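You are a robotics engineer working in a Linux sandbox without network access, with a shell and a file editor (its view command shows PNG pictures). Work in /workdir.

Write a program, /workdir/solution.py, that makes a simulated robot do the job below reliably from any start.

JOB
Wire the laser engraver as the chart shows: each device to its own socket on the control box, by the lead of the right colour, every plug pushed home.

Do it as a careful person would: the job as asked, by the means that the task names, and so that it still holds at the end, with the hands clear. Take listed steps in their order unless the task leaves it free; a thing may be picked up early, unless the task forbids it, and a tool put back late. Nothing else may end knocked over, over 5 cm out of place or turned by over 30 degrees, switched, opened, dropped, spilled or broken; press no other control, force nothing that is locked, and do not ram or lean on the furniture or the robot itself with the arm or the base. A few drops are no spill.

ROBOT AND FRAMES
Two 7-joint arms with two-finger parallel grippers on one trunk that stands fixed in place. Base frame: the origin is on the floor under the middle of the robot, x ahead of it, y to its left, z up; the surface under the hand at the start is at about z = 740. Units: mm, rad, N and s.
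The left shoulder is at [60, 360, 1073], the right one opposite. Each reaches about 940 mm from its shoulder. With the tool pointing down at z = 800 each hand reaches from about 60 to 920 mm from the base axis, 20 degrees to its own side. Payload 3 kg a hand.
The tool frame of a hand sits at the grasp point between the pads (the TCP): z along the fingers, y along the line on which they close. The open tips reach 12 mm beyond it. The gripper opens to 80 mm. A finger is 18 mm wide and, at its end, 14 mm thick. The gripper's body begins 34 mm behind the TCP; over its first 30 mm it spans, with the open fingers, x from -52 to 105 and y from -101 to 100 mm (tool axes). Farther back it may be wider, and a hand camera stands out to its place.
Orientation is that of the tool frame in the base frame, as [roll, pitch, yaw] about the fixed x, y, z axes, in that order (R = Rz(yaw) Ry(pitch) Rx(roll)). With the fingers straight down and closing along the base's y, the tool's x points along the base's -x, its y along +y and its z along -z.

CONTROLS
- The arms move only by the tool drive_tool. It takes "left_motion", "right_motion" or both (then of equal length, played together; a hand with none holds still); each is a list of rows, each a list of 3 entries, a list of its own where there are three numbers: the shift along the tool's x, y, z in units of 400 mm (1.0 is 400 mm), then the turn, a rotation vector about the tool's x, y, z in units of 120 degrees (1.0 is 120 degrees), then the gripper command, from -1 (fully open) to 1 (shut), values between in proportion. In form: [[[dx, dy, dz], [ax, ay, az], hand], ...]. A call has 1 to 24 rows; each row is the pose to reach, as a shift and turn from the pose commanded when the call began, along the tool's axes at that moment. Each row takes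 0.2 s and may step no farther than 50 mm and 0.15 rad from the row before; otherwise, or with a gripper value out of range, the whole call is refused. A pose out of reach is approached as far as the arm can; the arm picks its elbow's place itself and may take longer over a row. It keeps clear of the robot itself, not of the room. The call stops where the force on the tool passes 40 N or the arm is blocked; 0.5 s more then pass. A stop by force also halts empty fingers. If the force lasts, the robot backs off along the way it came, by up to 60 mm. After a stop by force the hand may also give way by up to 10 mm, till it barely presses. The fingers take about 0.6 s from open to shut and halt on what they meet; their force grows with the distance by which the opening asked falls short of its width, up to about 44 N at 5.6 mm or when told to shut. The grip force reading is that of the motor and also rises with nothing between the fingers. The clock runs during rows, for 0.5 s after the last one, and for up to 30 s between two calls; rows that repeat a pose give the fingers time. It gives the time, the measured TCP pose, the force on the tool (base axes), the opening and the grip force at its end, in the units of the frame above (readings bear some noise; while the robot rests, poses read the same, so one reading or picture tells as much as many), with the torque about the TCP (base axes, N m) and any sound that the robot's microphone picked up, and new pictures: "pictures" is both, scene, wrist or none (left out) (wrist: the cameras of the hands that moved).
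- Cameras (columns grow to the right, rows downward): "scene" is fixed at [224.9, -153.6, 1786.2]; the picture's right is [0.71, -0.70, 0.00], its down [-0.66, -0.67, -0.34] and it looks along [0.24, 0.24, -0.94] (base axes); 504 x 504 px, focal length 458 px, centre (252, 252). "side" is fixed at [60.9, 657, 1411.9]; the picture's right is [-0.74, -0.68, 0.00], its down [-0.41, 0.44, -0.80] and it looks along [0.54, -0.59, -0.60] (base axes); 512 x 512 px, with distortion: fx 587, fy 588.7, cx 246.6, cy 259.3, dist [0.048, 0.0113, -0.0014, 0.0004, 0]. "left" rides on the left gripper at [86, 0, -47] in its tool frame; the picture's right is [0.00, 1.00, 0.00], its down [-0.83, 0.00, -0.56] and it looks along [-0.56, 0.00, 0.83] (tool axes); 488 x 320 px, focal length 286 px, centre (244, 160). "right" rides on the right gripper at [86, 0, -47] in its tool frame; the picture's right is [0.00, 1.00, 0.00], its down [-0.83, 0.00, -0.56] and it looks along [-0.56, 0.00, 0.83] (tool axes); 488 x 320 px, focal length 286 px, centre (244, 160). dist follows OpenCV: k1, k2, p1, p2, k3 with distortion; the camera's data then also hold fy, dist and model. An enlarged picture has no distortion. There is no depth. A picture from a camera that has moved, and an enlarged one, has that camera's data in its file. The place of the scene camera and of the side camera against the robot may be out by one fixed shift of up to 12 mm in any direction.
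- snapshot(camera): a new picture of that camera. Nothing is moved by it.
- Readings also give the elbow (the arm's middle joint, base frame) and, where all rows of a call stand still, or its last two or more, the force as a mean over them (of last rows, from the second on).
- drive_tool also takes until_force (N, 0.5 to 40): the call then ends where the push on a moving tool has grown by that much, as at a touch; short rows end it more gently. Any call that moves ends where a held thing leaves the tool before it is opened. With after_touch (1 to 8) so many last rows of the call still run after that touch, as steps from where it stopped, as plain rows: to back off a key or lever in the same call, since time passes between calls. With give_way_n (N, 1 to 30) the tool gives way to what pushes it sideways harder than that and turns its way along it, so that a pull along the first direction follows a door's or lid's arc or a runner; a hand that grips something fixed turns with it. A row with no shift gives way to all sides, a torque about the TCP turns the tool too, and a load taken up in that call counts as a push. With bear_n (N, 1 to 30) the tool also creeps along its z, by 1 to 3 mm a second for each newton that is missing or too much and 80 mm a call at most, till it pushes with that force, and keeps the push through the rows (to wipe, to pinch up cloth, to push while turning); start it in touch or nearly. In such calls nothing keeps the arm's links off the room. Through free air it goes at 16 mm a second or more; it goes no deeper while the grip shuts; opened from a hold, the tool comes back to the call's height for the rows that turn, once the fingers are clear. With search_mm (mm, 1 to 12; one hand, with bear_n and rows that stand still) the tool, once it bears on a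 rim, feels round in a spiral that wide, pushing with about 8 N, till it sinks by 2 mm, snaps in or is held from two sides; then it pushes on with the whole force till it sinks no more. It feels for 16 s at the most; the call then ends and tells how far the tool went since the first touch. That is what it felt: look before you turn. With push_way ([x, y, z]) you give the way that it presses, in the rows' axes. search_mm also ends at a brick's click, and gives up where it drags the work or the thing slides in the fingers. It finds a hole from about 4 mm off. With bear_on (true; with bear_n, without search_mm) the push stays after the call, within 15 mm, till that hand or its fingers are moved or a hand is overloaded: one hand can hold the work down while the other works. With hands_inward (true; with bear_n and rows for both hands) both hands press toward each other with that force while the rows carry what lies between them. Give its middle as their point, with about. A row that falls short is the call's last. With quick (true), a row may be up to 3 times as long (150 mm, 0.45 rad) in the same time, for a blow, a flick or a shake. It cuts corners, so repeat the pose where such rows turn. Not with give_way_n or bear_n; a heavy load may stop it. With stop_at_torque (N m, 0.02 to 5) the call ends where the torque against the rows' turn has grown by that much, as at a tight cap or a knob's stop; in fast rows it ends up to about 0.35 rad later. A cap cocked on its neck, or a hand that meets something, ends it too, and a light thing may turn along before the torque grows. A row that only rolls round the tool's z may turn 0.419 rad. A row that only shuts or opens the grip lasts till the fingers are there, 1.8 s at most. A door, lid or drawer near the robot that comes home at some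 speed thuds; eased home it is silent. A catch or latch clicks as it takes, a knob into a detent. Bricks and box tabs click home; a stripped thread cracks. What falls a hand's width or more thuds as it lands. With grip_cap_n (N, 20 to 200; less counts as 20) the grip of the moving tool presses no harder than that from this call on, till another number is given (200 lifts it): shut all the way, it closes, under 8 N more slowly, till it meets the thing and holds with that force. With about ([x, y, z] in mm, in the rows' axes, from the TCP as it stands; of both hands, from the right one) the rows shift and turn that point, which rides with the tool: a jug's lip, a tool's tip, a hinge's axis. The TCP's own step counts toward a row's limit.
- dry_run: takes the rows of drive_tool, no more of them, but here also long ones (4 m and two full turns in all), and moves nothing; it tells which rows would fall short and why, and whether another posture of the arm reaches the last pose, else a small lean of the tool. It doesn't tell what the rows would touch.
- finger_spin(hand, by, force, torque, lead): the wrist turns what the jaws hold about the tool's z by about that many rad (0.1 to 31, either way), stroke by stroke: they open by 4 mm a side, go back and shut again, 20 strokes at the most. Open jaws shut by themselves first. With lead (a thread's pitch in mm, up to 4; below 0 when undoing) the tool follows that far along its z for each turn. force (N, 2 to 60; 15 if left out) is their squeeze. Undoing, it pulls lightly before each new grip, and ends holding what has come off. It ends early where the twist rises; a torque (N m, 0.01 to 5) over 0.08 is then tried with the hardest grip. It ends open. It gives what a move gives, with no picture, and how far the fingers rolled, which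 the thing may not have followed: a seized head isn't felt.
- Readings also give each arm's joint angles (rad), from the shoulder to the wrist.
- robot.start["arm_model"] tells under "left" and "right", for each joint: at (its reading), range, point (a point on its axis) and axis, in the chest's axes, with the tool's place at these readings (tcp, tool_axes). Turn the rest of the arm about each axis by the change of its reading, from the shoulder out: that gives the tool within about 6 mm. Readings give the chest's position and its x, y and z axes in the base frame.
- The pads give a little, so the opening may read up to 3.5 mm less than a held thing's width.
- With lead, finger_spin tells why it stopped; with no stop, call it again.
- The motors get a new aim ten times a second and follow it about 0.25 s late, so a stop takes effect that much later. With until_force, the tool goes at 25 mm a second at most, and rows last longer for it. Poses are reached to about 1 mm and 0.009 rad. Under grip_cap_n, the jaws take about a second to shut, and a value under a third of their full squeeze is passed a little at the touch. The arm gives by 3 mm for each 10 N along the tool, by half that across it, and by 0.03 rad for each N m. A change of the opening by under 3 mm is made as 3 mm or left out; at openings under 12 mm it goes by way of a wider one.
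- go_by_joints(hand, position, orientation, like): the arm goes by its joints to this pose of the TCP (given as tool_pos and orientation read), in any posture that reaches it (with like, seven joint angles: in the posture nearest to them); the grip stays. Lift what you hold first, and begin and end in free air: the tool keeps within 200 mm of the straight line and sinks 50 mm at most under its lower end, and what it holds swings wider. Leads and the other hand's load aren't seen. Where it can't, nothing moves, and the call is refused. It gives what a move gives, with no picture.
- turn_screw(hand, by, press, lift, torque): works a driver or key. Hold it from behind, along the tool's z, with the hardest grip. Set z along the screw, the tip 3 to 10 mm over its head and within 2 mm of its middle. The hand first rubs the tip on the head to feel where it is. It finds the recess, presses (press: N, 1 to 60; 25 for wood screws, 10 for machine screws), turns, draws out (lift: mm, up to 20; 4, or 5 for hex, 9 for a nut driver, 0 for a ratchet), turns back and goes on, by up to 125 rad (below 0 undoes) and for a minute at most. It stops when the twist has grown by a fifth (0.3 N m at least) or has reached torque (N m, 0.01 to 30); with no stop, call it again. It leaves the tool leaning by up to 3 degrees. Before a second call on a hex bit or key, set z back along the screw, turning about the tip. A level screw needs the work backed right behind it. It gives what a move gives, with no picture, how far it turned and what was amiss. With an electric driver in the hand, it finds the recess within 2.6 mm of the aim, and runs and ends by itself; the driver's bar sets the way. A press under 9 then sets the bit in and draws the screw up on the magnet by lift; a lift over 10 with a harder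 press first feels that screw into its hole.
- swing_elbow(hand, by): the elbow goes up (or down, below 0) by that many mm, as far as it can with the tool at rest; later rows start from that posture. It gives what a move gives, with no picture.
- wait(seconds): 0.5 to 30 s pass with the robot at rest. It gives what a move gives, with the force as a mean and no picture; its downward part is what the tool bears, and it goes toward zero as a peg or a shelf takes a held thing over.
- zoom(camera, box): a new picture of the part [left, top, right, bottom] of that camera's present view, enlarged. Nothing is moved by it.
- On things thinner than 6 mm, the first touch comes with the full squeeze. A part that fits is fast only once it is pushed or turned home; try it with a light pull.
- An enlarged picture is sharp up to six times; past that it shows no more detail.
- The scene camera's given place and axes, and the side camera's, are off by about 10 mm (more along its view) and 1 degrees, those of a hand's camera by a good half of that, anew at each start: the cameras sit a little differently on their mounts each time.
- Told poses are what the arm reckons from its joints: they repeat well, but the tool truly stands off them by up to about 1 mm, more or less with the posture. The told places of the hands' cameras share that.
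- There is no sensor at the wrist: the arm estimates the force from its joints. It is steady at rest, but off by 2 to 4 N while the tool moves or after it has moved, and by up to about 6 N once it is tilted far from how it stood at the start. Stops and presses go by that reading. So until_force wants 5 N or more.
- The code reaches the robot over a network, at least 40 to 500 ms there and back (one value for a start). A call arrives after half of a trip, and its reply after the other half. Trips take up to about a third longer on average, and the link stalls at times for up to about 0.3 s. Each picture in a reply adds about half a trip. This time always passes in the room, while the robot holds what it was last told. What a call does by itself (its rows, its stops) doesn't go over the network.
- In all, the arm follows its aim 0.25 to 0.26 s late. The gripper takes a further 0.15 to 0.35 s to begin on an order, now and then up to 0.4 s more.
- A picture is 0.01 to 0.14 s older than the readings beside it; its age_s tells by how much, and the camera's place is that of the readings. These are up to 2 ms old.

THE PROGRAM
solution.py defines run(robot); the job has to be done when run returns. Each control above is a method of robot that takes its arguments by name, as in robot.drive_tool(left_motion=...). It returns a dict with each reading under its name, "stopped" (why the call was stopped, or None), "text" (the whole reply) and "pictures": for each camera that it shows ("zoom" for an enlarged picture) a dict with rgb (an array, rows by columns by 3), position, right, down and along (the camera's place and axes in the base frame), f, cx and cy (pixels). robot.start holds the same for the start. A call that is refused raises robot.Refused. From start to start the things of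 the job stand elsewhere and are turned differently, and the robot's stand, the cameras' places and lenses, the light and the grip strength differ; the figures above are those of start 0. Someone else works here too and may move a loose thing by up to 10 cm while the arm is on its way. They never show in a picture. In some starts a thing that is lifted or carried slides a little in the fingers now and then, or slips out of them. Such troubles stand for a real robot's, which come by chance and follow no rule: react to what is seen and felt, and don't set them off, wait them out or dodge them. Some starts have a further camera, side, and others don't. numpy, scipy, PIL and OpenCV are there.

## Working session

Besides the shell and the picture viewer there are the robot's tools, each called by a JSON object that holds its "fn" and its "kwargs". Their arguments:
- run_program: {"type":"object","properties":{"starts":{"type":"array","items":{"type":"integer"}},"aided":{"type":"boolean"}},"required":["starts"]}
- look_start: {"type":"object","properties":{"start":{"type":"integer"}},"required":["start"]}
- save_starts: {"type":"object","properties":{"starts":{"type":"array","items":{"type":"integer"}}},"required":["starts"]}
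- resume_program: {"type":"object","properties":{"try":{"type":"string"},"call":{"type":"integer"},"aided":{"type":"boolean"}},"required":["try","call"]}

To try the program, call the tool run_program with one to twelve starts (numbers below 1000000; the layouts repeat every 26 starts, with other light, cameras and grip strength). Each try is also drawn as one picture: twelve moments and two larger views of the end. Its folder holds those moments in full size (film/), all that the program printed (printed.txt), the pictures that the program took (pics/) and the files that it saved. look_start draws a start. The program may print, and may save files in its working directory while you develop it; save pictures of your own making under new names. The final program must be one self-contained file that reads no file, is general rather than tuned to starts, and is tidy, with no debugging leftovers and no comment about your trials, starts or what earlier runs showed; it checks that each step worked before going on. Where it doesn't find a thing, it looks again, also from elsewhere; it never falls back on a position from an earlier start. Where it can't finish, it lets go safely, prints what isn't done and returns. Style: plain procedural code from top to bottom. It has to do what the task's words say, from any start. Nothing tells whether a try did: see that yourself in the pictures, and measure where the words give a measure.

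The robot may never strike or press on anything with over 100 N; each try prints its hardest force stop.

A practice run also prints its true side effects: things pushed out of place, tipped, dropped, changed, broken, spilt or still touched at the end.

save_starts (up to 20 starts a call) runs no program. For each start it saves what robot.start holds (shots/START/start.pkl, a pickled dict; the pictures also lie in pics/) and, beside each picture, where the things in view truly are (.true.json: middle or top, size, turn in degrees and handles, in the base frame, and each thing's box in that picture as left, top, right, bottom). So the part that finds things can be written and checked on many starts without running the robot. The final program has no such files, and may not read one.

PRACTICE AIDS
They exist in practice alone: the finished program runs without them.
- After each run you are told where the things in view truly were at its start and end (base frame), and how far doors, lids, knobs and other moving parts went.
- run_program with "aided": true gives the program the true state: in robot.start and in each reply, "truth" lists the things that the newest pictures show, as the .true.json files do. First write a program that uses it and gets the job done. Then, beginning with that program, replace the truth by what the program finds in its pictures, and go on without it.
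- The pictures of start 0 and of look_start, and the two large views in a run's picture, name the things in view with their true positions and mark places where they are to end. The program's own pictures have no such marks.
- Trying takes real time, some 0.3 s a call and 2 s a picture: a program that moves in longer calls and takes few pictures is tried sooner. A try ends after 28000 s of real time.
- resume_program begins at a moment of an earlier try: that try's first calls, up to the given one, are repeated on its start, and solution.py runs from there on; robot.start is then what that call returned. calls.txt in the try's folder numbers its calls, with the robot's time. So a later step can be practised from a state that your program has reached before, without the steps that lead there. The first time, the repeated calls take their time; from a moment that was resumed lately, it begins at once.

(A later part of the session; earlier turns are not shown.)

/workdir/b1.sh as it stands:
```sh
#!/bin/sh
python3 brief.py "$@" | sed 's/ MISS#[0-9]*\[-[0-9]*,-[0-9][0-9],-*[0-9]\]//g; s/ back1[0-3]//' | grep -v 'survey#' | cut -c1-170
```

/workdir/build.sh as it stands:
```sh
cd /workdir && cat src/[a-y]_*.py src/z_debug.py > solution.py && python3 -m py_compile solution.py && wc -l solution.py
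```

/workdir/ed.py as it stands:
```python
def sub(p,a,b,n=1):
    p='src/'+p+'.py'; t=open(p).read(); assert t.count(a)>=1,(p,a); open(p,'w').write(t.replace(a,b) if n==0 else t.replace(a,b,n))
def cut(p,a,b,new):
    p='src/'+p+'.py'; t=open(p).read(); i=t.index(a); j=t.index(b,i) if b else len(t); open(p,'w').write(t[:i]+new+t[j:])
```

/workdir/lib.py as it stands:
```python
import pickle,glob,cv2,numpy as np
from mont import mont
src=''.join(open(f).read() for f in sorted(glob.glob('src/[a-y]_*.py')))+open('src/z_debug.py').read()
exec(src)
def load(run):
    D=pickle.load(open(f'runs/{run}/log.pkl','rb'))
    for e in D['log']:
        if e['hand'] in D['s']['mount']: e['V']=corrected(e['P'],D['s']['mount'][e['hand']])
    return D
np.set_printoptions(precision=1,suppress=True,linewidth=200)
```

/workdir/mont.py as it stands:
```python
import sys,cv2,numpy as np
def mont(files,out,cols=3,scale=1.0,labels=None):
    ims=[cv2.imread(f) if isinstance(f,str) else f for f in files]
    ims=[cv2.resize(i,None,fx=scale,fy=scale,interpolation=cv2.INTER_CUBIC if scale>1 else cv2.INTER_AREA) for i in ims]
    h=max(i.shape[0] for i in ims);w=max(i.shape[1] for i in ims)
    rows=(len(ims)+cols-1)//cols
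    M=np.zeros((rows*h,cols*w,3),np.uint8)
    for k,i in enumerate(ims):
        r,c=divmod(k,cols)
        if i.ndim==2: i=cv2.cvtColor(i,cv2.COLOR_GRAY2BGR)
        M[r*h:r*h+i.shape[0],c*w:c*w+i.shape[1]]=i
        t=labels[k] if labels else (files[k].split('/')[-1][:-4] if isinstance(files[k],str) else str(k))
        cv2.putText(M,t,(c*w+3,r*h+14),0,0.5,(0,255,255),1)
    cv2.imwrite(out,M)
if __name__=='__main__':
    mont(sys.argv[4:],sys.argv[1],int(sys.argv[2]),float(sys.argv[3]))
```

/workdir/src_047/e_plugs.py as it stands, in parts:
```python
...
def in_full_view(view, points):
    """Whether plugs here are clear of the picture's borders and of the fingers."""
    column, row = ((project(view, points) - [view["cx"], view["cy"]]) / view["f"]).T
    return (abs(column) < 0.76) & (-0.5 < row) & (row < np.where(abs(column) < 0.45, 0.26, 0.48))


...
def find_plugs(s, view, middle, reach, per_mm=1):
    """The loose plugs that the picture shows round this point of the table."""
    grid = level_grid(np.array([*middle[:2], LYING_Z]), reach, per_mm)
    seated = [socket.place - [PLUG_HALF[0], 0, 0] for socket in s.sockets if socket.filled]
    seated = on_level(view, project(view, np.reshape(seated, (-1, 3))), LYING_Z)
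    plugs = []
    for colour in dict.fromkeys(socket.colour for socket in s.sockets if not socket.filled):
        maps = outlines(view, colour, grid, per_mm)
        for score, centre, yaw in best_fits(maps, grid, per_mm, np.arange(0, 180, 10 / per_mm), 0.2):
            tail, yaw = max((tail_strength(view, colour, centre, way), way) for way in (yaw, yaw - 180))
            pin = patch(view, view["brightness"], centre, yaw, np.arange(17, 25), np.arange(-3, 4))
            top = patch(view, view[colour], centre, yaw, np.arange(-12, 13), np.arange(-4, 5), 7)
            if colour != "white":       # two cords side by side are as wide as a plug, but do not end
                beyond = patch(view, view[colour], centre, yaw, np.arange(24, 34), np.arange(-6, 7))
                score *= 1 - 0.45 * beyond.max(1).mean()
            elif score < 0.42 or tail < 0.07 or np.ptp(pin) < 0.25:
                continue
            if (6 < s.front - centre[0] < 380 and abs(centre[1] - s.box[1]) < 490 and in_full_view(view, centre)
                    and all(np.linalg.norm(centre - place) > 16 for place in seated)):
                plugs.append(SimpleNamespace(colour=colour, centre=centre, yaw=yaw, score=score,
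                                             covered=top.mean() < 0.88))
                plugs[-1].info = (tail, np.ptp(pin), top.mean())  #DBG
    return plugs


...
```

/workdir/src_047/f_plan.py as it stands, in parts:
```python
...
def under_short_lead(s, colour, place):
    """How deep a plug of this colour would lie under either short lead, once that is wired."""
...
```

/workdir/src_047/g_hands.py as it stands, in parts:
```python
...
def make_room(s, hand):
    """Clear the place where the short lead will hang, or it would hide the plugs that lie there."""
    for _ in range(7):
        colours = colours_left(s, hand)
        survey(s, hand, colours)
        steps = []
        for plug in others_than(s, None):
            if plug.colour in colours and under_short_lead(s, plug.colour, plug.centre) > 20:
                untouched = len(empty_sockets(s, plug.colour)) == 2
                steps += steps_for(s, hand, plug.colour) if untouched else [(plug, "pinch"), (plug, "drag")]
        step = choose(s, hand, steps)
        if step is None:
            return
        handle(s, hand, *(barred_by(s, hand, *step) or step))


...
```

View /workdir/v/a.png

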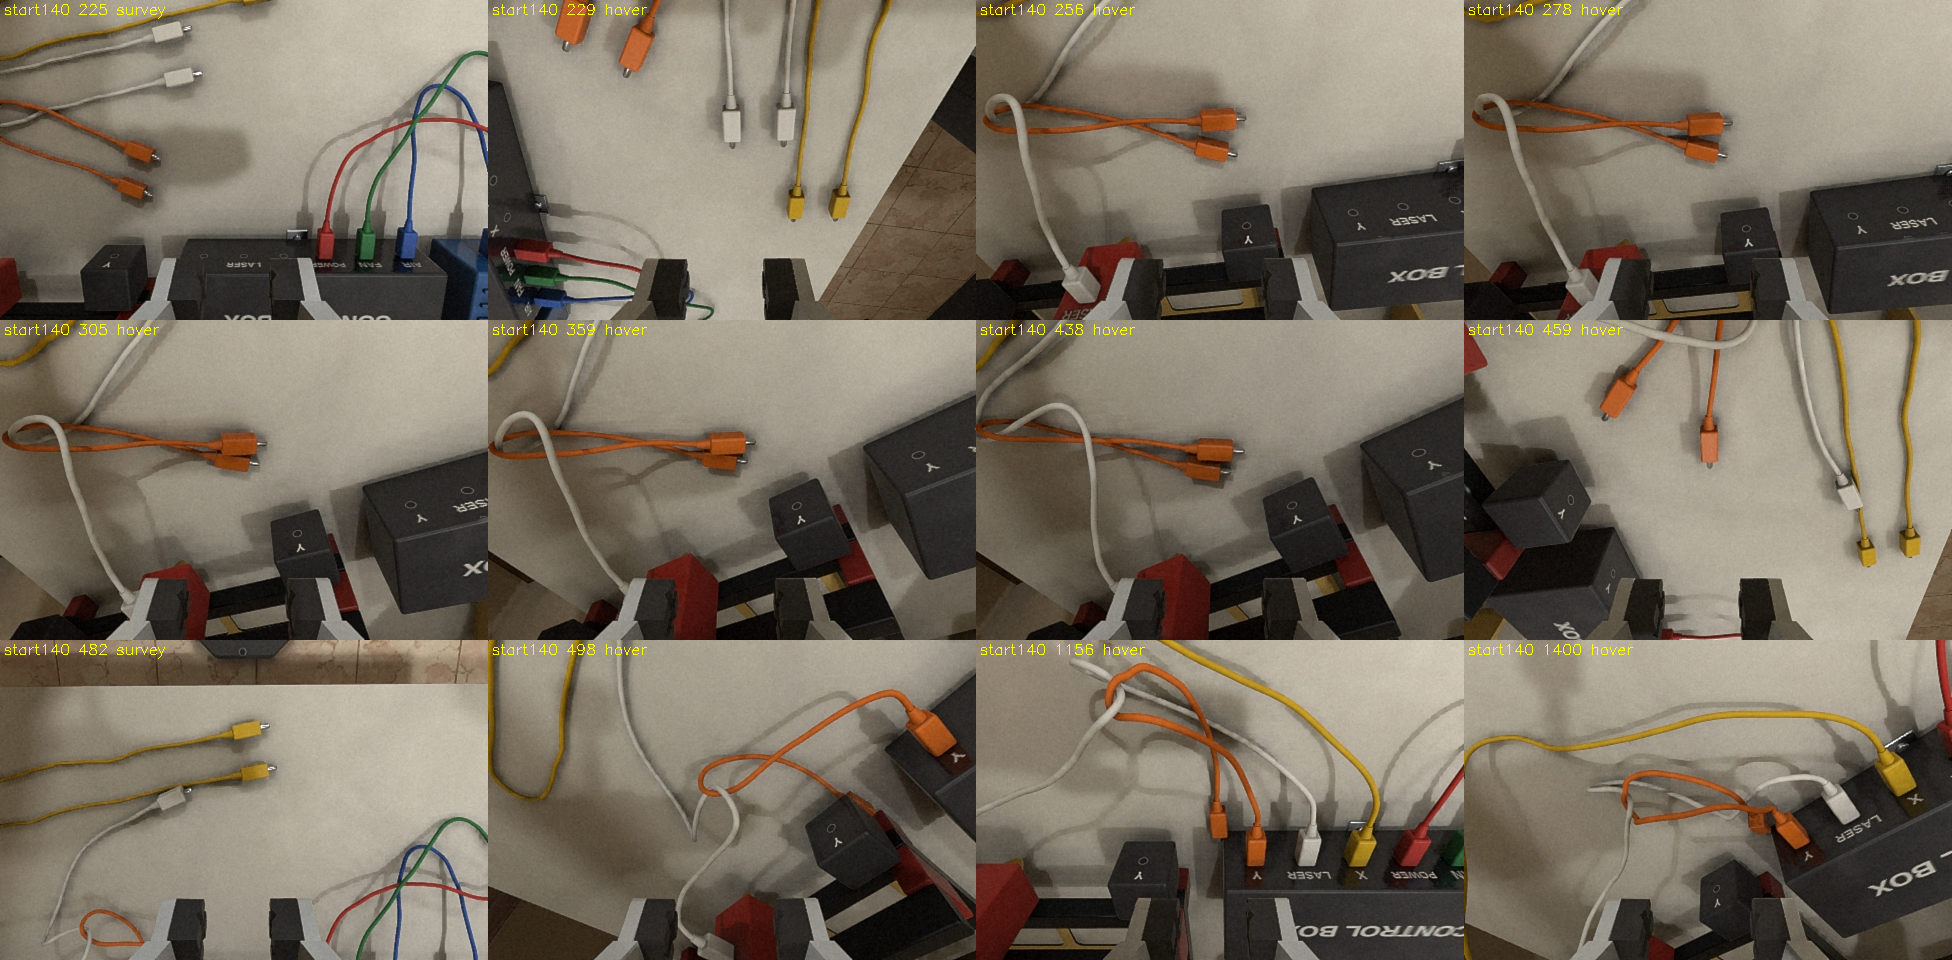

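```bash
cd /workdir && python3 - <<'EOF'
from lib import *
ims=[];lab=[]
for run in ('047_start140','047_start143'):
    D=load(run)
    E=[e for e in D['log'] if e['hand']=='right' and e['n']<70]
    print([e['n'] for e in E])
for run in ('032_start36','034_start62','042_start91','043_start91'):
    D=load(run)
    E=[e for e in D['log'] if e['hand']=='right' and e['tag'] in('survey','hover')]
    print(run,[(e['n'],e['tag'][0],int(e['P']['position'][1]-D['s']['box'][1])) for e in E][:12])
EOF
ls runs/047_start140 runs/047_start140/film | head -30
```

```text
[32, 34, 36, 38, 40, 42, 44, 46, 48, 50, 52, 54]
[32, 34, 36, 38, 40, 42, 44, 46, 48, 50, 52, 54]
032_start36 [(139, 's', -60), (141, 's', -58), (143, 'h', -150), (152, 's', -60), (154, 's', -59), (156, 'h', -179), (169, 's', -60), (171, 's', -60), (173, 's', -250), (175, 'h', -83), (188, 's', -60), (190, 's', -59)]
034_start62 [(139, 's', -60), (141, 's', -62), (143, 'h', -151), (160, 's', -60), (162, 's', -59), (164, 'h', -62), (177, 's', -60), (179, 's', -60), (181, 'h', -164), (200, 's', -60), (202, 's', -60), (204, 'h', -182)]
042_start91 [(254, 's', -59), (256, 's', -59), (258, 's', -249), (260, 's', -249), (262, 's', 90), (264, 's', -430), (266, 's', -429), (268, 's', -149), (270, 's', -131), (272, 'h', -200), (285, 's', -59), (287, 's', -58)]
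043_start91 [(162, 's', -60), (164, 's', -58), (166, 's', -250), (168, 's', -249), (170, 's', 90), (172, 's', -428), (174, 's', -429), (176, 's', -150), (178, 's', -128), (180, 'h', -216), (182, 'h', -217), (184, 'h', -157)]
runs/047_start140:
calls.txt
debug.txt
film
film.png
joints.txt
log.pkl
pics
printed.txt
solution.py

runs/047_start140/film:
00_0s.png
01_48s.png
02_130s.png
03_232s.png
04_392s.png
05_606s.png
06_935s.png
07_1157s.png
08_1439s.png
09_1771s.png
10_2422s.png
11_2770s.png
```

{"fn": "look_start", "kwargs": {"start": 140}}

```text
clock: 0.0
left_tool_pos: [529.5, 272.4, 1071.0]
left_orientation: [3.141, 0.0, 3.142]
left_ft_force: [0.0, 0.0, 0.0]
left_wrist_torque: [0.0, 0.0, 0.0]
left_finger_gap: 79.9
left_finger_force: 0.1
left_joint angles: [0.091, -0.208, 0.089, 2.302, 0.021, 1.045, 0.169]
left_elbow: [73.9, 351.1, 1399.0]
right_tool_pos: [597.0, -240.3, 1067.6]
right_orientation: [3.141, 0.0, 3.14]
right_ft_force: [0.0, 0.0, 0.0]
right_wrist_torque: [0.0, 0.0, 0.0]
right_finger_gap: 79.9
right_finger_force: 0.2
right_joint angles: [0.14, 0.01, 0.08, 2.065, -0.002, 1.066, 0.222]
right_elbow: [144.1, -342.0, 1388.1]
chest position: [-0.1, -0.2, 1073.0]
chest axes: [[1.0, -0.0002, 0.0], [0.0002, 1.0, 0.0], [0.0, 0.0, 1.0]]
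pictures: runs/048_start140/pics/000_scene.png, runs/048_start140/pics/000_right.png, runs/048_start140/pics/000_left.png, runs/048_start140/pics/000_side.png
```

```bash
cd /workdir && python3 - <<'EOF'
from lib import *
ims=[];lab=[]
for run,ns in (('047_start140',(46,48,50)),('047_start143',(46,48,50)),('032_start36',(143,156,173)),('043_start91',(162,166,176))):
    D=load(run)
    for n in ns:
        e=min(D['log'],key=lambda e:abs(e['n']-n)); ims.append(e['P']['rgb'][...,::-1].copy()); lab.append(f"{run} {e['n']}")
mont(ims,'v/a.png',3,1.3,lab)
EOF
```

```text
(no output)
```

View /workdir/v/a.png

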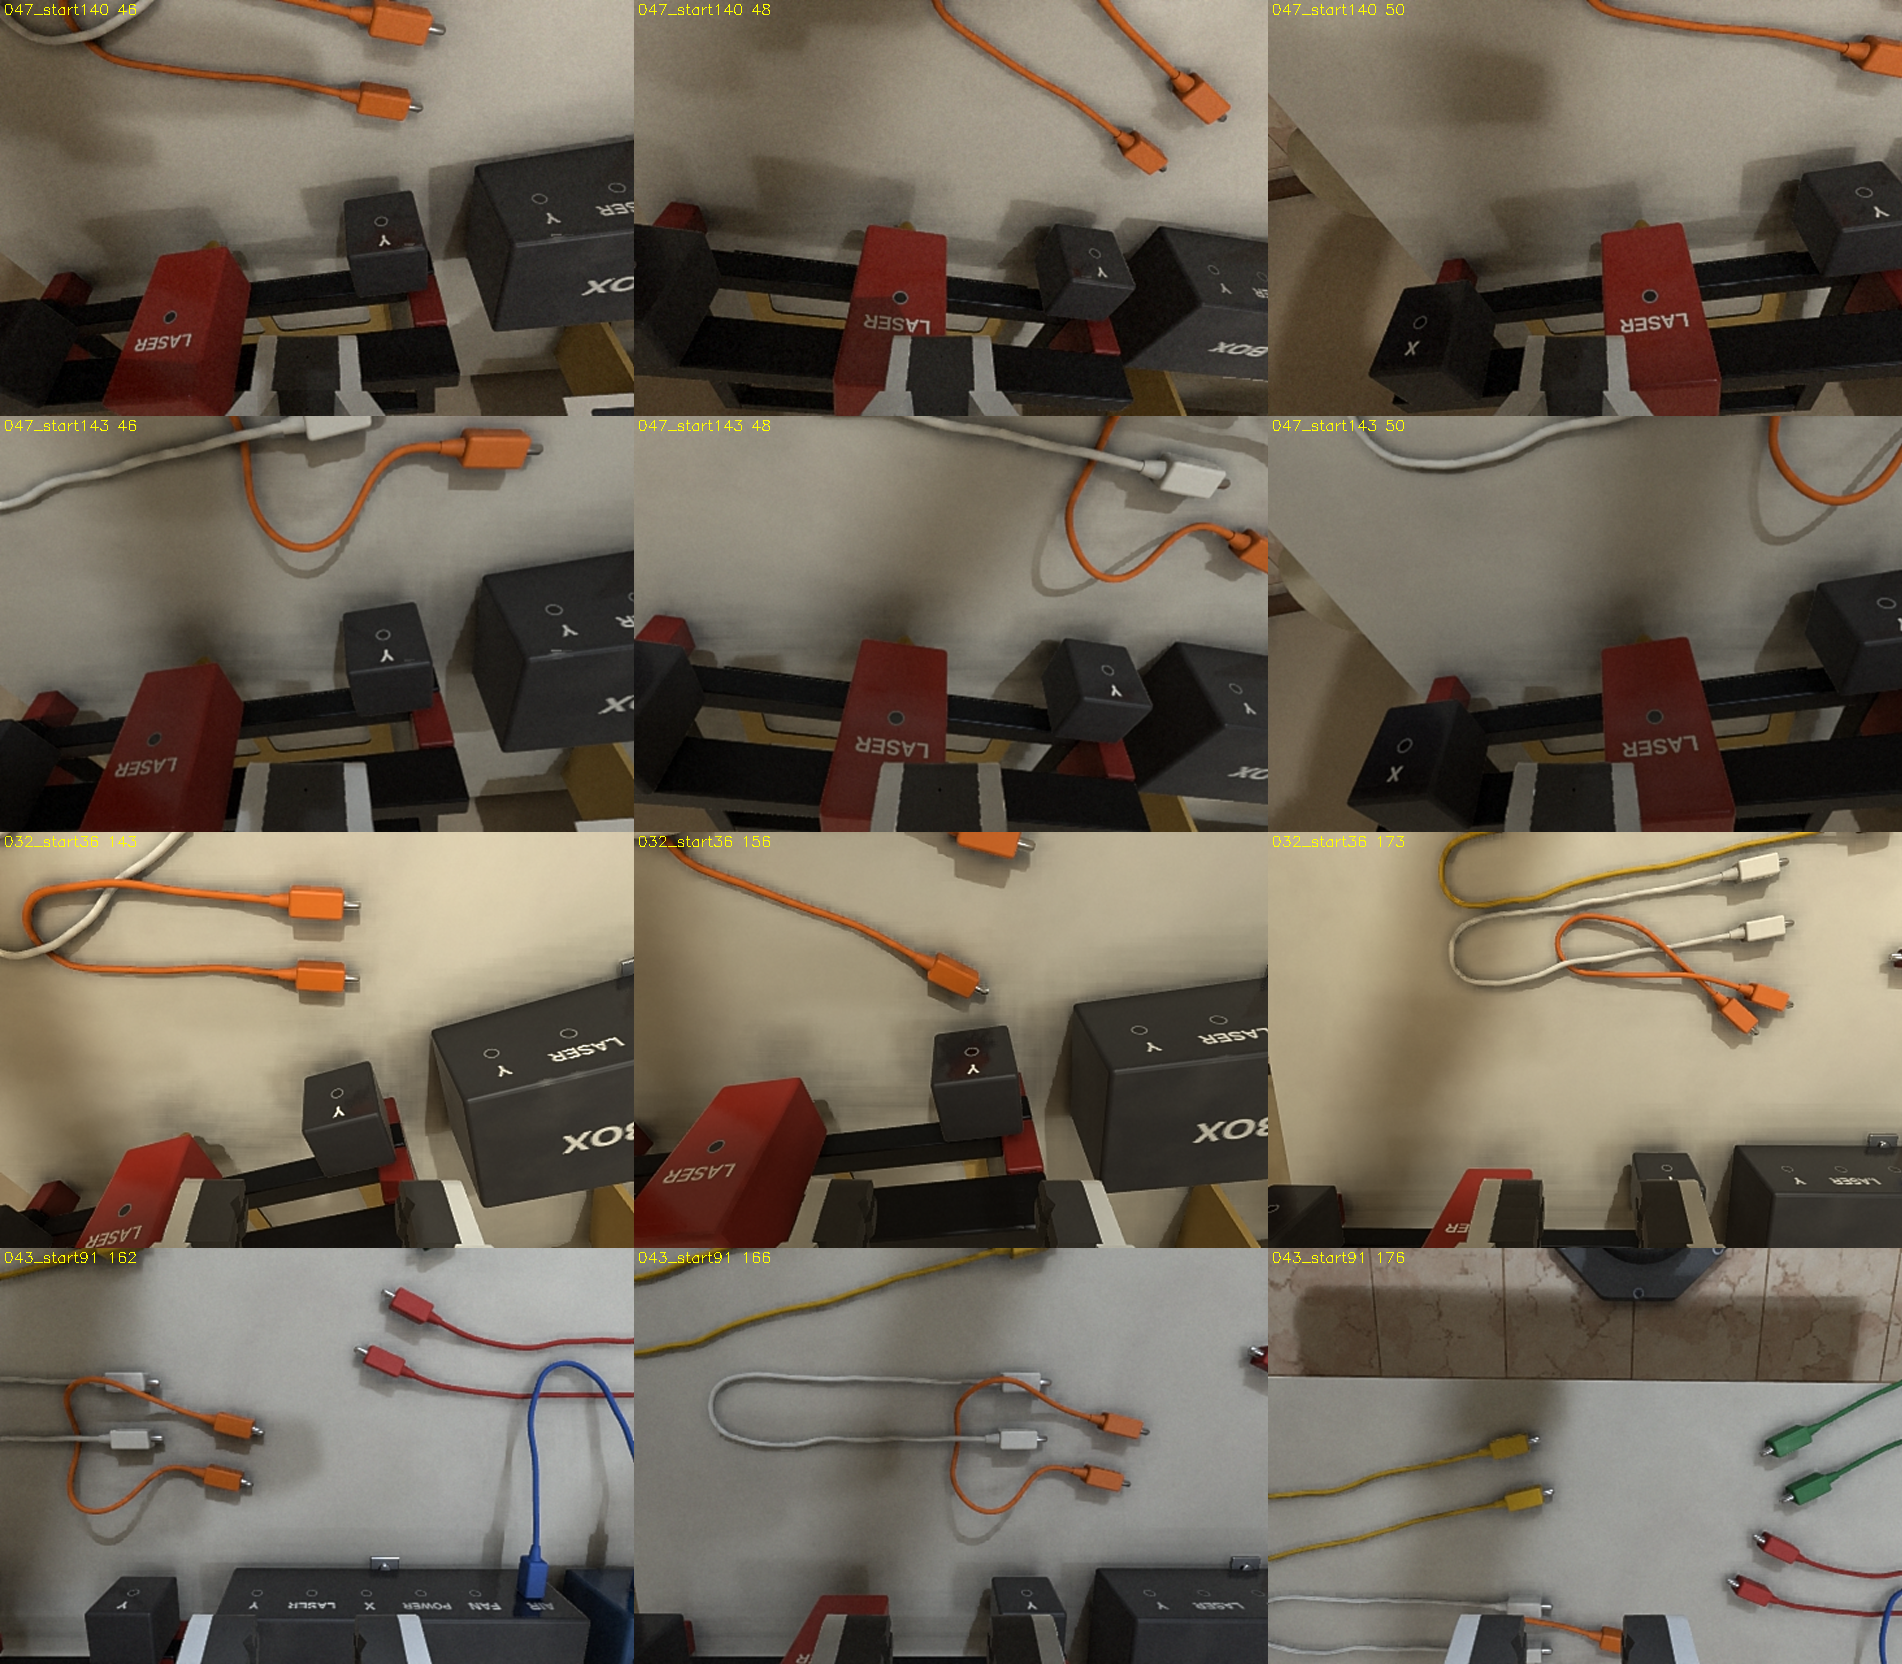

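View /workdir/runs/048_start140/pics/000_right.png

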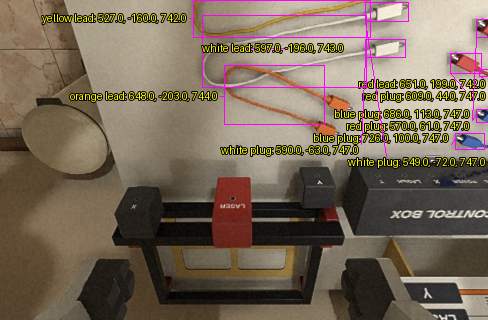

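```bash
cd /workdir && python3 - <<'EOF'
from ed import *
sub('g_hands','under_short_lead(s, plug.colour, plug.centre) > 20','under_short_lead(s, plug.colour, plug.centre) > 36')
sub('e_plugs','''            if (6 < s.front - centre[0] < 380 and abs(centre[1] - s.box[1]) < 490 and in_full_view(view, centre)
                    and all(np.linalg.norm(centre - place) > 16 for place in seated)):''','''            if (score > 0.2 and 6 < s.front - centre[0] < 380 and abs(centre[1] - s.box[1]) < 490
                    and in_full_view(view, centre) and all(np.linalg.norm(centre - place) > 16 for place in seated)):''')
EOF
sh build.sh; for r in 046_start104 046_start111 047_start137 046_start153 046_start125; do sh b1.sh $r | grep -v "blue\|red(\|green\|yellow\|again" | cut -c1-100; done
```

```text
1104 solution.py
== 046_start104
#205 white(167,-94,90d,0.80) grip g13.2/10.9 | LASER-dev snap d7.9
#232 orange(61,-193,60d,0.69) pinch put[-59,21]g27.4
#249 orange(116,-171,70d,0.68) grip g13.2/10.7 | Y-box snap d6.8
#274 orange(65,-187,-40d,0.61) grip askew-7 g12.9/11.1 | Y-dev snap d6.3
#297 white(221,-102,110d,0.82) pinch put[30,21]g27.4
#314 white(193,-79,100d,0.79) grip g13.2/10.7 | LASER-box snap d6.2
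== 046_start111
#205 white(161,-107,90d,0.80) grip g13.2/10.6 | LASER-dev snap d5.5
#232 orange(78,-63,70d,0.70) pinch put[-42,14]g27.4
#249 orange(117,-50,70d,0.70) grip g13.2/10.6 | Y-box snap d6.9
#274 orange(56,-180,-30d,0.67) grip g13.2/11.0 | Y-dev snap d6.2
#297 white(202,-113,90d,0.81) grip g13.3/11.3 | LASER-box None d3.3 [14.5 -1.4 4.8] push:None | LASE
== 047_start137
#222 white(161,-106,90d,0.79) grip g13.2/10.6 | LASER-dev snap d6.9
#249 orange(79,-63,70d,0.68) pinch put[-42,14]g27.4
#266 orange(107,-48,70d,0.68) grip g13.2/11.3 | Y-box snap d7.3
#291 orange(54,-179,-30d,0.64) grip askew-7 g13.4/10.5 | Y-dev snap d14.6
#314 white(203,-112,90d,0.79) grip g13.2/11.1 | LASER-box snap d7.4
== 046_start153
#223 orange(49,-215,110d,0.59) pinch put[-70,-14]g27.3
#240 white(161,-100,90d,0.81) grip g13.2/11.0 | LASER-dev snap d7.6
#267 orange(116,-226,110d,0.64) grip g13.2/11.0 | Y-box snap d6.9
#292 orange(70,-193,-40d,0.67) grip askew-14 g13.0/11.2 | Y-dev snap d7.0
#315 white(196,-124,90d,0.85) grip g13.2/11.0 | LASER-box snap d7.4
== 046_start125
#227 orange(64,-190,50d,0.73) grip askew21 g13.3/10.9 | Y-box snap d8.8
#252 orange(76,-197,-40d,0.59) grip askew-14 g12.9/11.0 | Y-dev snap d7.7
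#275 white(157,-65,90d,0.79) grip g13.3/10.5 | LASER-dev snap d10.2
#298 white(224,-73,110d,0.73) pinch put[33,14]g27.4
#315 white(173,-60,90d,0.74) grip g12.9/10.8 | LASER-box snap d6.5
```

{"fn": "run_program", "kwargs": {"starts": [166,192,218,130,156,164], "aided": true}}

```text
start 166: the program ran to its end; ended at 1372 s after 550 calls; force stops 0; side effects: none; picture: runs/049_start166/film.png
truly, at the start (base frame, mm): blue lead middle [731.0, 199.0, 743.0]; blue plug middle [726.0, 100.0, 747.0], turned 96.0 degrees; blue plug middle [686.0, 113.0, 747.0], turned -171.0 degrees; green lead middle [467.0, 314.0, 743.0]; green plug middle [504.0, 191.0, 747.0], turned -119.0 degrees; green plug middle [462.0, 186.0, 747.0], turned -119.0 degrees; red lead middle [651.0, 199.0, 742.0]; red plug middle [609.0, 44.0, 747.0], turned -126.0 degrees; red plug middle [570.0, 61.0, 747.0], turned -164.0 degrees; yellow lead middle [527.0, -160.0, 742.0]; yellow plug middle [515.0, 12.0, 747.0], turned -133.0 degrees; yellow plug middle [474.0, 4.0, 747.0], turned -131.0 degrees; white lead middle [597.0, -196.0, 743.0]; white plug middle [590.0, -63.0, 747.0], turned 3.0 degrees; white plug middle [549.0, -72.0, 747.0], turned 11.0 degrees; orange lead middle [648.0, -203.0, 744.0]
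truly, at the end (base frame, mm): blue lead middle [658.0, 200.0, 761.0]; blue plug middle [751.0, 245.0, 780.0], turned 147.0 degrees; blue plug middle [751.0, 160.0, 780.0], turned 147.0 degrees; green lead middle [640.0, 236.0, 761.0]; green plug middle [751.0, 350.0, 780.0], turned 117.0 degrees; green plug middle [751.0, 120.0, 780.0], turned -12.0 degrees; red lead middle [667.0, 271.0, 761.0]; red plug middle [751.0, 455.0, 780.0], turned 104.0 degrees; red plug middle [751.0, 79.0, 780.0], turned 91.0 degrees; yellow lead middle [627.0, -178.0, 784.0]; yellow plug middle [751.0, -385.0, 830.0], turned -55.0 degrees; yellow plug middle [751.0, 40.0, 780.0], turned 110.0 degrees; white lead middle [646.0, -138.0, 786.0]; white plug middle [751.0, -255.0, 830.0], turned -90.0 degrees; white plug middle [751.0, 0.0, 780.0], turned 91.0 degrees; orange lead middle [659.0, -84.0, 760.0]
All twelve plugs are home.

start 192: the program ran to its end; ended at 1170 s after 479 calls; force stops 0; side effects: none; picture: runs/049_start192/film.png
truly, at the start (base frame, mm): blue lead middle [731.0, 199.0, 743.0]; blue plug middle [726.0, 100.0, 747.0], turned 96.0 degrees; blue plug middle [686.0, 113.0, 747.0], turned -171.0 degrees; green lead middle [467.0, 314.0, 743.0]; green plug middle [504.0, 191.0, 747.0], turned -119.0 degrees; green plug middle [462.0, 186.0, 747.0], turned -119.0 degrees; red lead middle [651.0, 199.0, 742.0]; red plug middle [609.0, 44.0, 747.0], turned -126.0 degrees; red plug middle [570.0, 61.0, 747.0], turned -164.0 degrees; yellow lead middle [527.0, -160.0, 742.0]; yellow plug middle [515.0, 12.0, 747.0], turned -133.0 degrees; yellow plug middle [474.0, 4.0, 747.0], turned -131.0 degrees; white lead middle [597.0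, -196.0, 743.0]; white plug middle [590.0, -63.0, 747.0], turned 3.0 degrees; white plug middle [549.0, -72.0, 747.0], turned 11.0 degrees; orange lead middle [648.0, -203.0, 744.0]
truly, at the end (base frame, mm): blue lead middle [658.0, 199.0, 761.0]; blue plug middle [751.0, 245.0, 780.0], turned -115.0 degrees; blue plug middle [751.0, 160.0, 780.0], turned 108.0 degrees; green lead middle [640.0, 233.0, 762.0]; green plug middle [751.0, 350.0, 780.0], turned -96.0 degrees; green plug middle [751.0, 120.0, 780.0], turned -20.0 degrees; red lead middle [649.0, 274.0, 769.0]; red plug middle [751.0, 455.0, 780.0], turned 111.0 degrees; red plug middle [751.0, 80.0, 780.0], turned 155.0 degrees; yellow lead middle [626.0, -176.0, 783.0]; yellow plug middle [751.0, -385.0, 830.0], turned -41.0 degrees; yellow plug middle [750.0, 40.0, 780.0], turned 52.0 degrees; white lead middle [641.0, -136.0, 779.0]; white plug middle [751.0, -255.0, 830.0], turned -53.0 degrees; white plug middle [751.0, 0.0, 780.0], turned -90.0 degrees; orange lead middle [659.0, -84.0, 760.0]
All twelve plugs are home.

start 218: the program ran to its end; ended at 1146 s after 486 calls; force stops 0; side effects: none; picture: runs/049_start218/film.png
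truly, at the start (base frame, mm): blue lead middle [731.0, 199.0, 743.0]; blue plug middle [726.0, 100.0, 747.0], turned 96.0 degrees; blue plug middle [686.0, 113.0, 747.0], turned -171.0 degrees; green lead middle [467.0, 314.0, 743.0]; green plug middle [504.0, 192.0, 747.0], turned -119.0 degrees; green plug middle [462.0, 186.0, 747.0], turned -119.0 degrees; red lead middle [651.0, 199.0, 742.0]; red plug middle [609.0, 44.0, 747.0], turned -126.0 degrees; red plug middle [570.0, 61.0, 747.0], turned -164.0 degrees; yellow lead middle [527.0, -160.0, 742.0]; yellow plug middle [515.0, 12.0, 747.0], turned -133.0 degrees; yellow plug middle [474.0, 4.0, 747.0], turned -131.0 degrees; white lead middle [598.0, -196.0, 743.0]; white plug middle [590.0, -63.0, 747.0], turned 3.0 degrees; white plug middle [549.0, -72.0, 747.0], turned 11.0 degrees; orange lead middle [648.0, -203.0, 744.0]
truly, at the end (base frame, mm): blue lead middle [658.0, 200.0, 761.0]; blue plug middle [751.0, 245.0, 780.0], turned 165.0 degrees; blue plug middle [751.0, 160.0, 780.0], turned 175.0 degrees; green lead middle [640.0, 235.0, 760.0]; green plug middle [751.0, 350.0, 780.0], turned 101.0 degrees; green plug middle [751.0, 120.0, 780.0], turned -136.0 degrees; red lead middle [648.0, 266.0, 757.0]; red plug middle [751.0, 455.0, 780.0], turned 133.0 degrees; red plug middle [751.0, 80.0, 780.0], turned 73.0 degrees; yellow lead middle [626.0, -176.0, 782.0]; yellow plug middle [751.0, -385.0, 830.0], turned 8.0 degrees; yellow plug middle [751.0, 40.0, 780.0], turned 106.0 degrees; white lead middle [641.0, -136.0, 779.0]; white plug middle [751.0, -255.0, 830.0], turned 2.0 degrees; white plug middle [751.0, 0.0, 780.0], turned -90.0 degrees; orange lead middle [659.0, -83.0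, 760.0]
All twelve plugs are home.

start 130: the program ran to its end; ended at 1197 s after 481 calls; force stops 0; side effects: none; picture: runs/049_start130/film.png
truly, at the start (base frame, mm): blue lead middle [513.0, 109.0, 743.0]; blue plug middle [552.0, 19.0, 747.0], turned -91.0 degrees; blue plug middle [511.0, 11.0, 747.0], turned -83.0 degrees; green lead middle [304.0, 216.0, 742.0]; green plug middle [352.0, 97.0, 747.0], turned -147.0 degrees; green plug middle [310.0, 88.0, 747.0], turned -166.0 degrees; red lead middle [380.0, 190.0, 742.0]; red plug middle [427.0, 36.0, 747.0], turned -93.0 degrees; red plug middle [386.0, 29.0, 747.0], turned -133.0 degrees; yellow lead middle [388.0, -283.0, 742.0]; yellow plug middle [367.0, -111.0, 747.0], turned -115.0 degrees; yellow plug middle [326.0, -121.0, 747.0], turned -107.0 degrees; white lead middle [440.0, -218.0, 742.0]; white plug middle [448.0, -85.0, 747.0], turned -118.0 degrees; white plug middle [406.0, -89.0, 747.0], turned -92.0 degrees; orange lead middle [528.0, -277.0, 743.0]
truly, at the end (base frame, mm): blue lead middle [508.0, 151.0, 762.0]; blue plug middle [601.0, 195.0, 781.0], turned -21.0 degrees; blue plug middle [601.0, 110.0, 780.0], turned -38.0 degrees; green lead middle [489.0, 185.0, 763.0]; green plug middle [601.0, 300.0, 780.0], turned -75.0 degrees; green plug middle [601.0, 70.0, 781.0], turned -47.0 degrees; red lead middle [481.0, 221.0, 768.0]; red plug middle [601.0, 405.0, 780.0], turned -152.0 degrees; red plug middle [601.0, 30.0, 780.0], turned 83.0 degrees; yellow lead middle [476.0, -226.0, 783.0]; yellow plug middle [601.0, -435.0, 830.0], turned 39.0 degrees; yellow plug middle [601.0, -10.0, 780.0], turned 105.0 degrees; white lead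 middle [491.0, -185.0, 779.0]; white plug middle [601.0, -305.0, 830.0], turned 56.0 degrees; white plug middle [601.0, -50.0, 780.0], turned -90.0 degrees; orange lead middle [508.0, -134.0, 761.0]
All twelve plugs are home.

start 156: the program ran to its end; ended at 1116 s after 482 calls; force stops 0; side effects: none; picture: runs/049_start156/film.png
truly, at the start (base frame, mm): blue lead middle [513.0, 109.0, 743.0]; blue plug middle [552.0, 19.0, 747.0], turned -91.0 degrees; blue plug middle [511.0, 11.0, 747.0], turned -83.0 degrees; green lead middle [304.0, 216.0, 742.0]; green plug middle [352.0, 97.0, 747.0], turned -147.0 degrees; green plug middle [310.0, 88.0, 747.0], turned -166.0 degrees; red lead middle [380.0, 190.0, 742.0]; red plug middle [427.0, 36.0, 747.0], turned -93.0 degrees; red plug middle [386.0, 29.0, 747.0], turned -133.0 degrees; yellow lead middle [388.0, -283.0, 742.0]; yellow plug middle [367.0, -111.0, 747.0], turned -115.0 degrees; yellow plug middle [326.0, -121.0, 747.0], turned -107.0 degrees; white lead middle [440.0, -218.0, 742.0]; white plug middle [448.0, -85.0, 747.0], turned -118.0 degrees; white plug middle [406.0, -89.0, 747.0], turned -92.0 degrees; orange lead middle [528.0, -277.0, 743.0]
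truly, at the end (base frame, mm): blue lead middle [508.0, 151.0, 761.0]; blue plug middle [601.0, 195.0, 780.0], turned -161.0 degrees; blue plug middle [601.0, 110.0, 780.0], turned -122.0 degrees; green lead middle [489.0, 184.0, 763.0]; green plug middle [601.0, 300.0, 780.0], turned 151.0 degrees; green plug middle [601.0, 69.0, 780.0], turned -132.0 degrees; red lead middle [482.0, 220.0, 767.0]; red plug middle [601.0, 405.0, 780.0], turned -157.0 degrees; red plug middle [600.0, 29.0, 780.0], turned 78.0 degrees; yellow lead middle [476.0, -226.0, 783.0]; yellow plug middle [601.0, -435.0, 830.0], turned -14.0 degrees; yellow plug middle [601.0, -10.0, 780.0], turned 99.0 degrees; white lead middle [491.0, -186.0, 779.0]; white plug middle [601.0, -305.0, 830.0], turned -44.0 degrees; white plug middle [601.0, -50.0, 780.0], turned -90.0 degrees; orange lead middle [508.0, -134.0, 761.0]
All twelve plugs are home.

start 164: the program ran to its end; ended at 1223 s after 492 calls; force stops 0; side effects: none; picture: runs/049_start164/film.png
truly, at the start (base frame, mm): blue lead middle [601.0, 259.0, 743.0]; blue plug middle [671.0, 189.0, 747.0], turned -77.0 degrees; blue plug middle [635.0, 166.0, 747.0], turned -55.0 degrees; green lead middle [490.0, 301.0, 744.0]; green plug middle [458.0, 177.0, 747.0], turned -40.0 degrees; green plug middle [419.0, 194.0, 747.0], turned 129.0 degrees; red lead middle [519.0, 348.0, 743.0]; red plug middle [540.0, 190.0, 747.0], turned 89.0 degrees; red plug middle [509.0, 191.0, 747.0], turned -98.0 degrees; yellow lead middle [463.0, -69.0, 742.0]; yellow plug middle [469.0, 103.0, 747.0], turned -123.0 degrees; yellow plug middle [427.0, 100.0, 747.0], turned -116.0 degrees; white lead middle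 [567.0, -75.0, 742.0]; white plug middle [550.0, 57.0, 747.0], turned -107.0 degrees; white plug middle [510.0, 46.0, 747.0], turned -81.0 degrees; orange lead middle [687.0, -176.0, 743.0]
truly, at the end (base frame, mm): blue lead middle [608.0, 251.0, 761.0]; blue plug middle [701.0, 295.0, 780.0], turned -141.0 degrees; blue plug middle [701.0, 210.0, 780.0], turned -94.0 degrees; green lead middle [602.0, 301.0, 775.0]; green plug middle [701.0, 400.0, 780.0], turned 140.0 degrees; green plug middle [701.0, 170.0, 780.0], turned -90.0 degrees; red lead middle [606.0, 321.0, 770.0]; red plug middle [701.0, 505.0, 780.0], turned 143.0 degrees; red plug middle [701.0, 130.0, 780.0], turned -115.0 degrees; yellow lead middle [577.0, -127.0, 783.0]; yellow plug middle [701.0, -335.0, 830.0], turned -72.0 degrees; yellow plug middle [701.0, 90.0, 780.0], turned 92.0 degrees; white lead middle [595.0, -87.0, 784.0]; white plug middle [701.0, -205.0, 830.0], turned -16.0 degrees; white plug middle [700.0, 50.0, 779.0], turned 158.0 degrees; orange lead middle [608.0, -34.0, 761.0]
All twelve plugs are home.
```

```bash
cd /workdir && cp -r src src_049 && cat > final.sh <<'EOF'
#!/bin/sh
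cat src/[a-y]_*.py | grep -v '#DBG' > solution.py
python3 - <<'PY'
import ast,re
t=open('solution.py').read(); tree=ast.parse(t)
print(len(t.splitlines()),'lines; longest',max(map(len,t.splitlines())))
names=[n.id for n in ast.walk(tree) if isinstance(n,ast.Name) and isinstance(n.ctx,ast.Load)]
top=[n.name for n in tree.body if isinstance(n,ast.FunctionDef)]+[x.id for n in tree.body if isinstance(n,ast.Assign) for x in ast.walk(n.targets[0]) if isinstance(x,ast.Name)]+[a.asname or a.name for n in tree.body if isinstance(n,(ast.Import,ast.ImportFrom)) for a in n.names]
print('unused top:',[n for n in top if n not in names])
import builtins
for f in tree.body:
    if isinstance(f,ast.FunctionDef):
        st={n.id for n in ast.walk(f) if isinstance(n,ast.Name) and isinstance(n.ctx,ast.Store)}|{a.arg for n in ast.walk(f) if isinstance(n,ast.arguments) for a in n.args+([n.kwarg] if n.kwarg else [])}|{n.name for n in ast.walk(f) if isinstance(n,(ast.FunctionDef,ast.ExceptHandler)) and n is not f}
        ld={n.id for n in ast.walk(f) if isinstance(n,ast.Name) and isinstance(n.ctx,ast.Load)}
        if st-ld-{'_'}: print('unused in',f.name,st-ld-{'_'})
        u=[n for n in ld-st if n not in top and not hasattr(builtins,n)]
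        if u: print('undefined in',f.name,u)
print(re.findall(r'open\(|pickle|truth|dbg|\.tag|peek',t))
PY
EOF
sh final.sh; ls shots | wc -l; python3 - <<'EOF'
import pickle,glob,cv2,numpy as np
from mont import mont
from lib import *
import json
ims=[];lab=[]
for k in range(26):
    f=glob.glob(f'shots/{k}/start.pkl')
    if not f: continue
    S=pickle.load(open(f[0],'rb')); P=S['pictures']['scene']
    im=P['rgb'][0:190,200:480,::-1]; ims.append(np.ascontiguousarray(im)); lab.append(str(k))
print(len(ims)); mont(ims,'v/a.png',6,1.15,lab)
EOF
```

```text
1044 lines; longest 118
unused top: ['run']
[]
26
26
```

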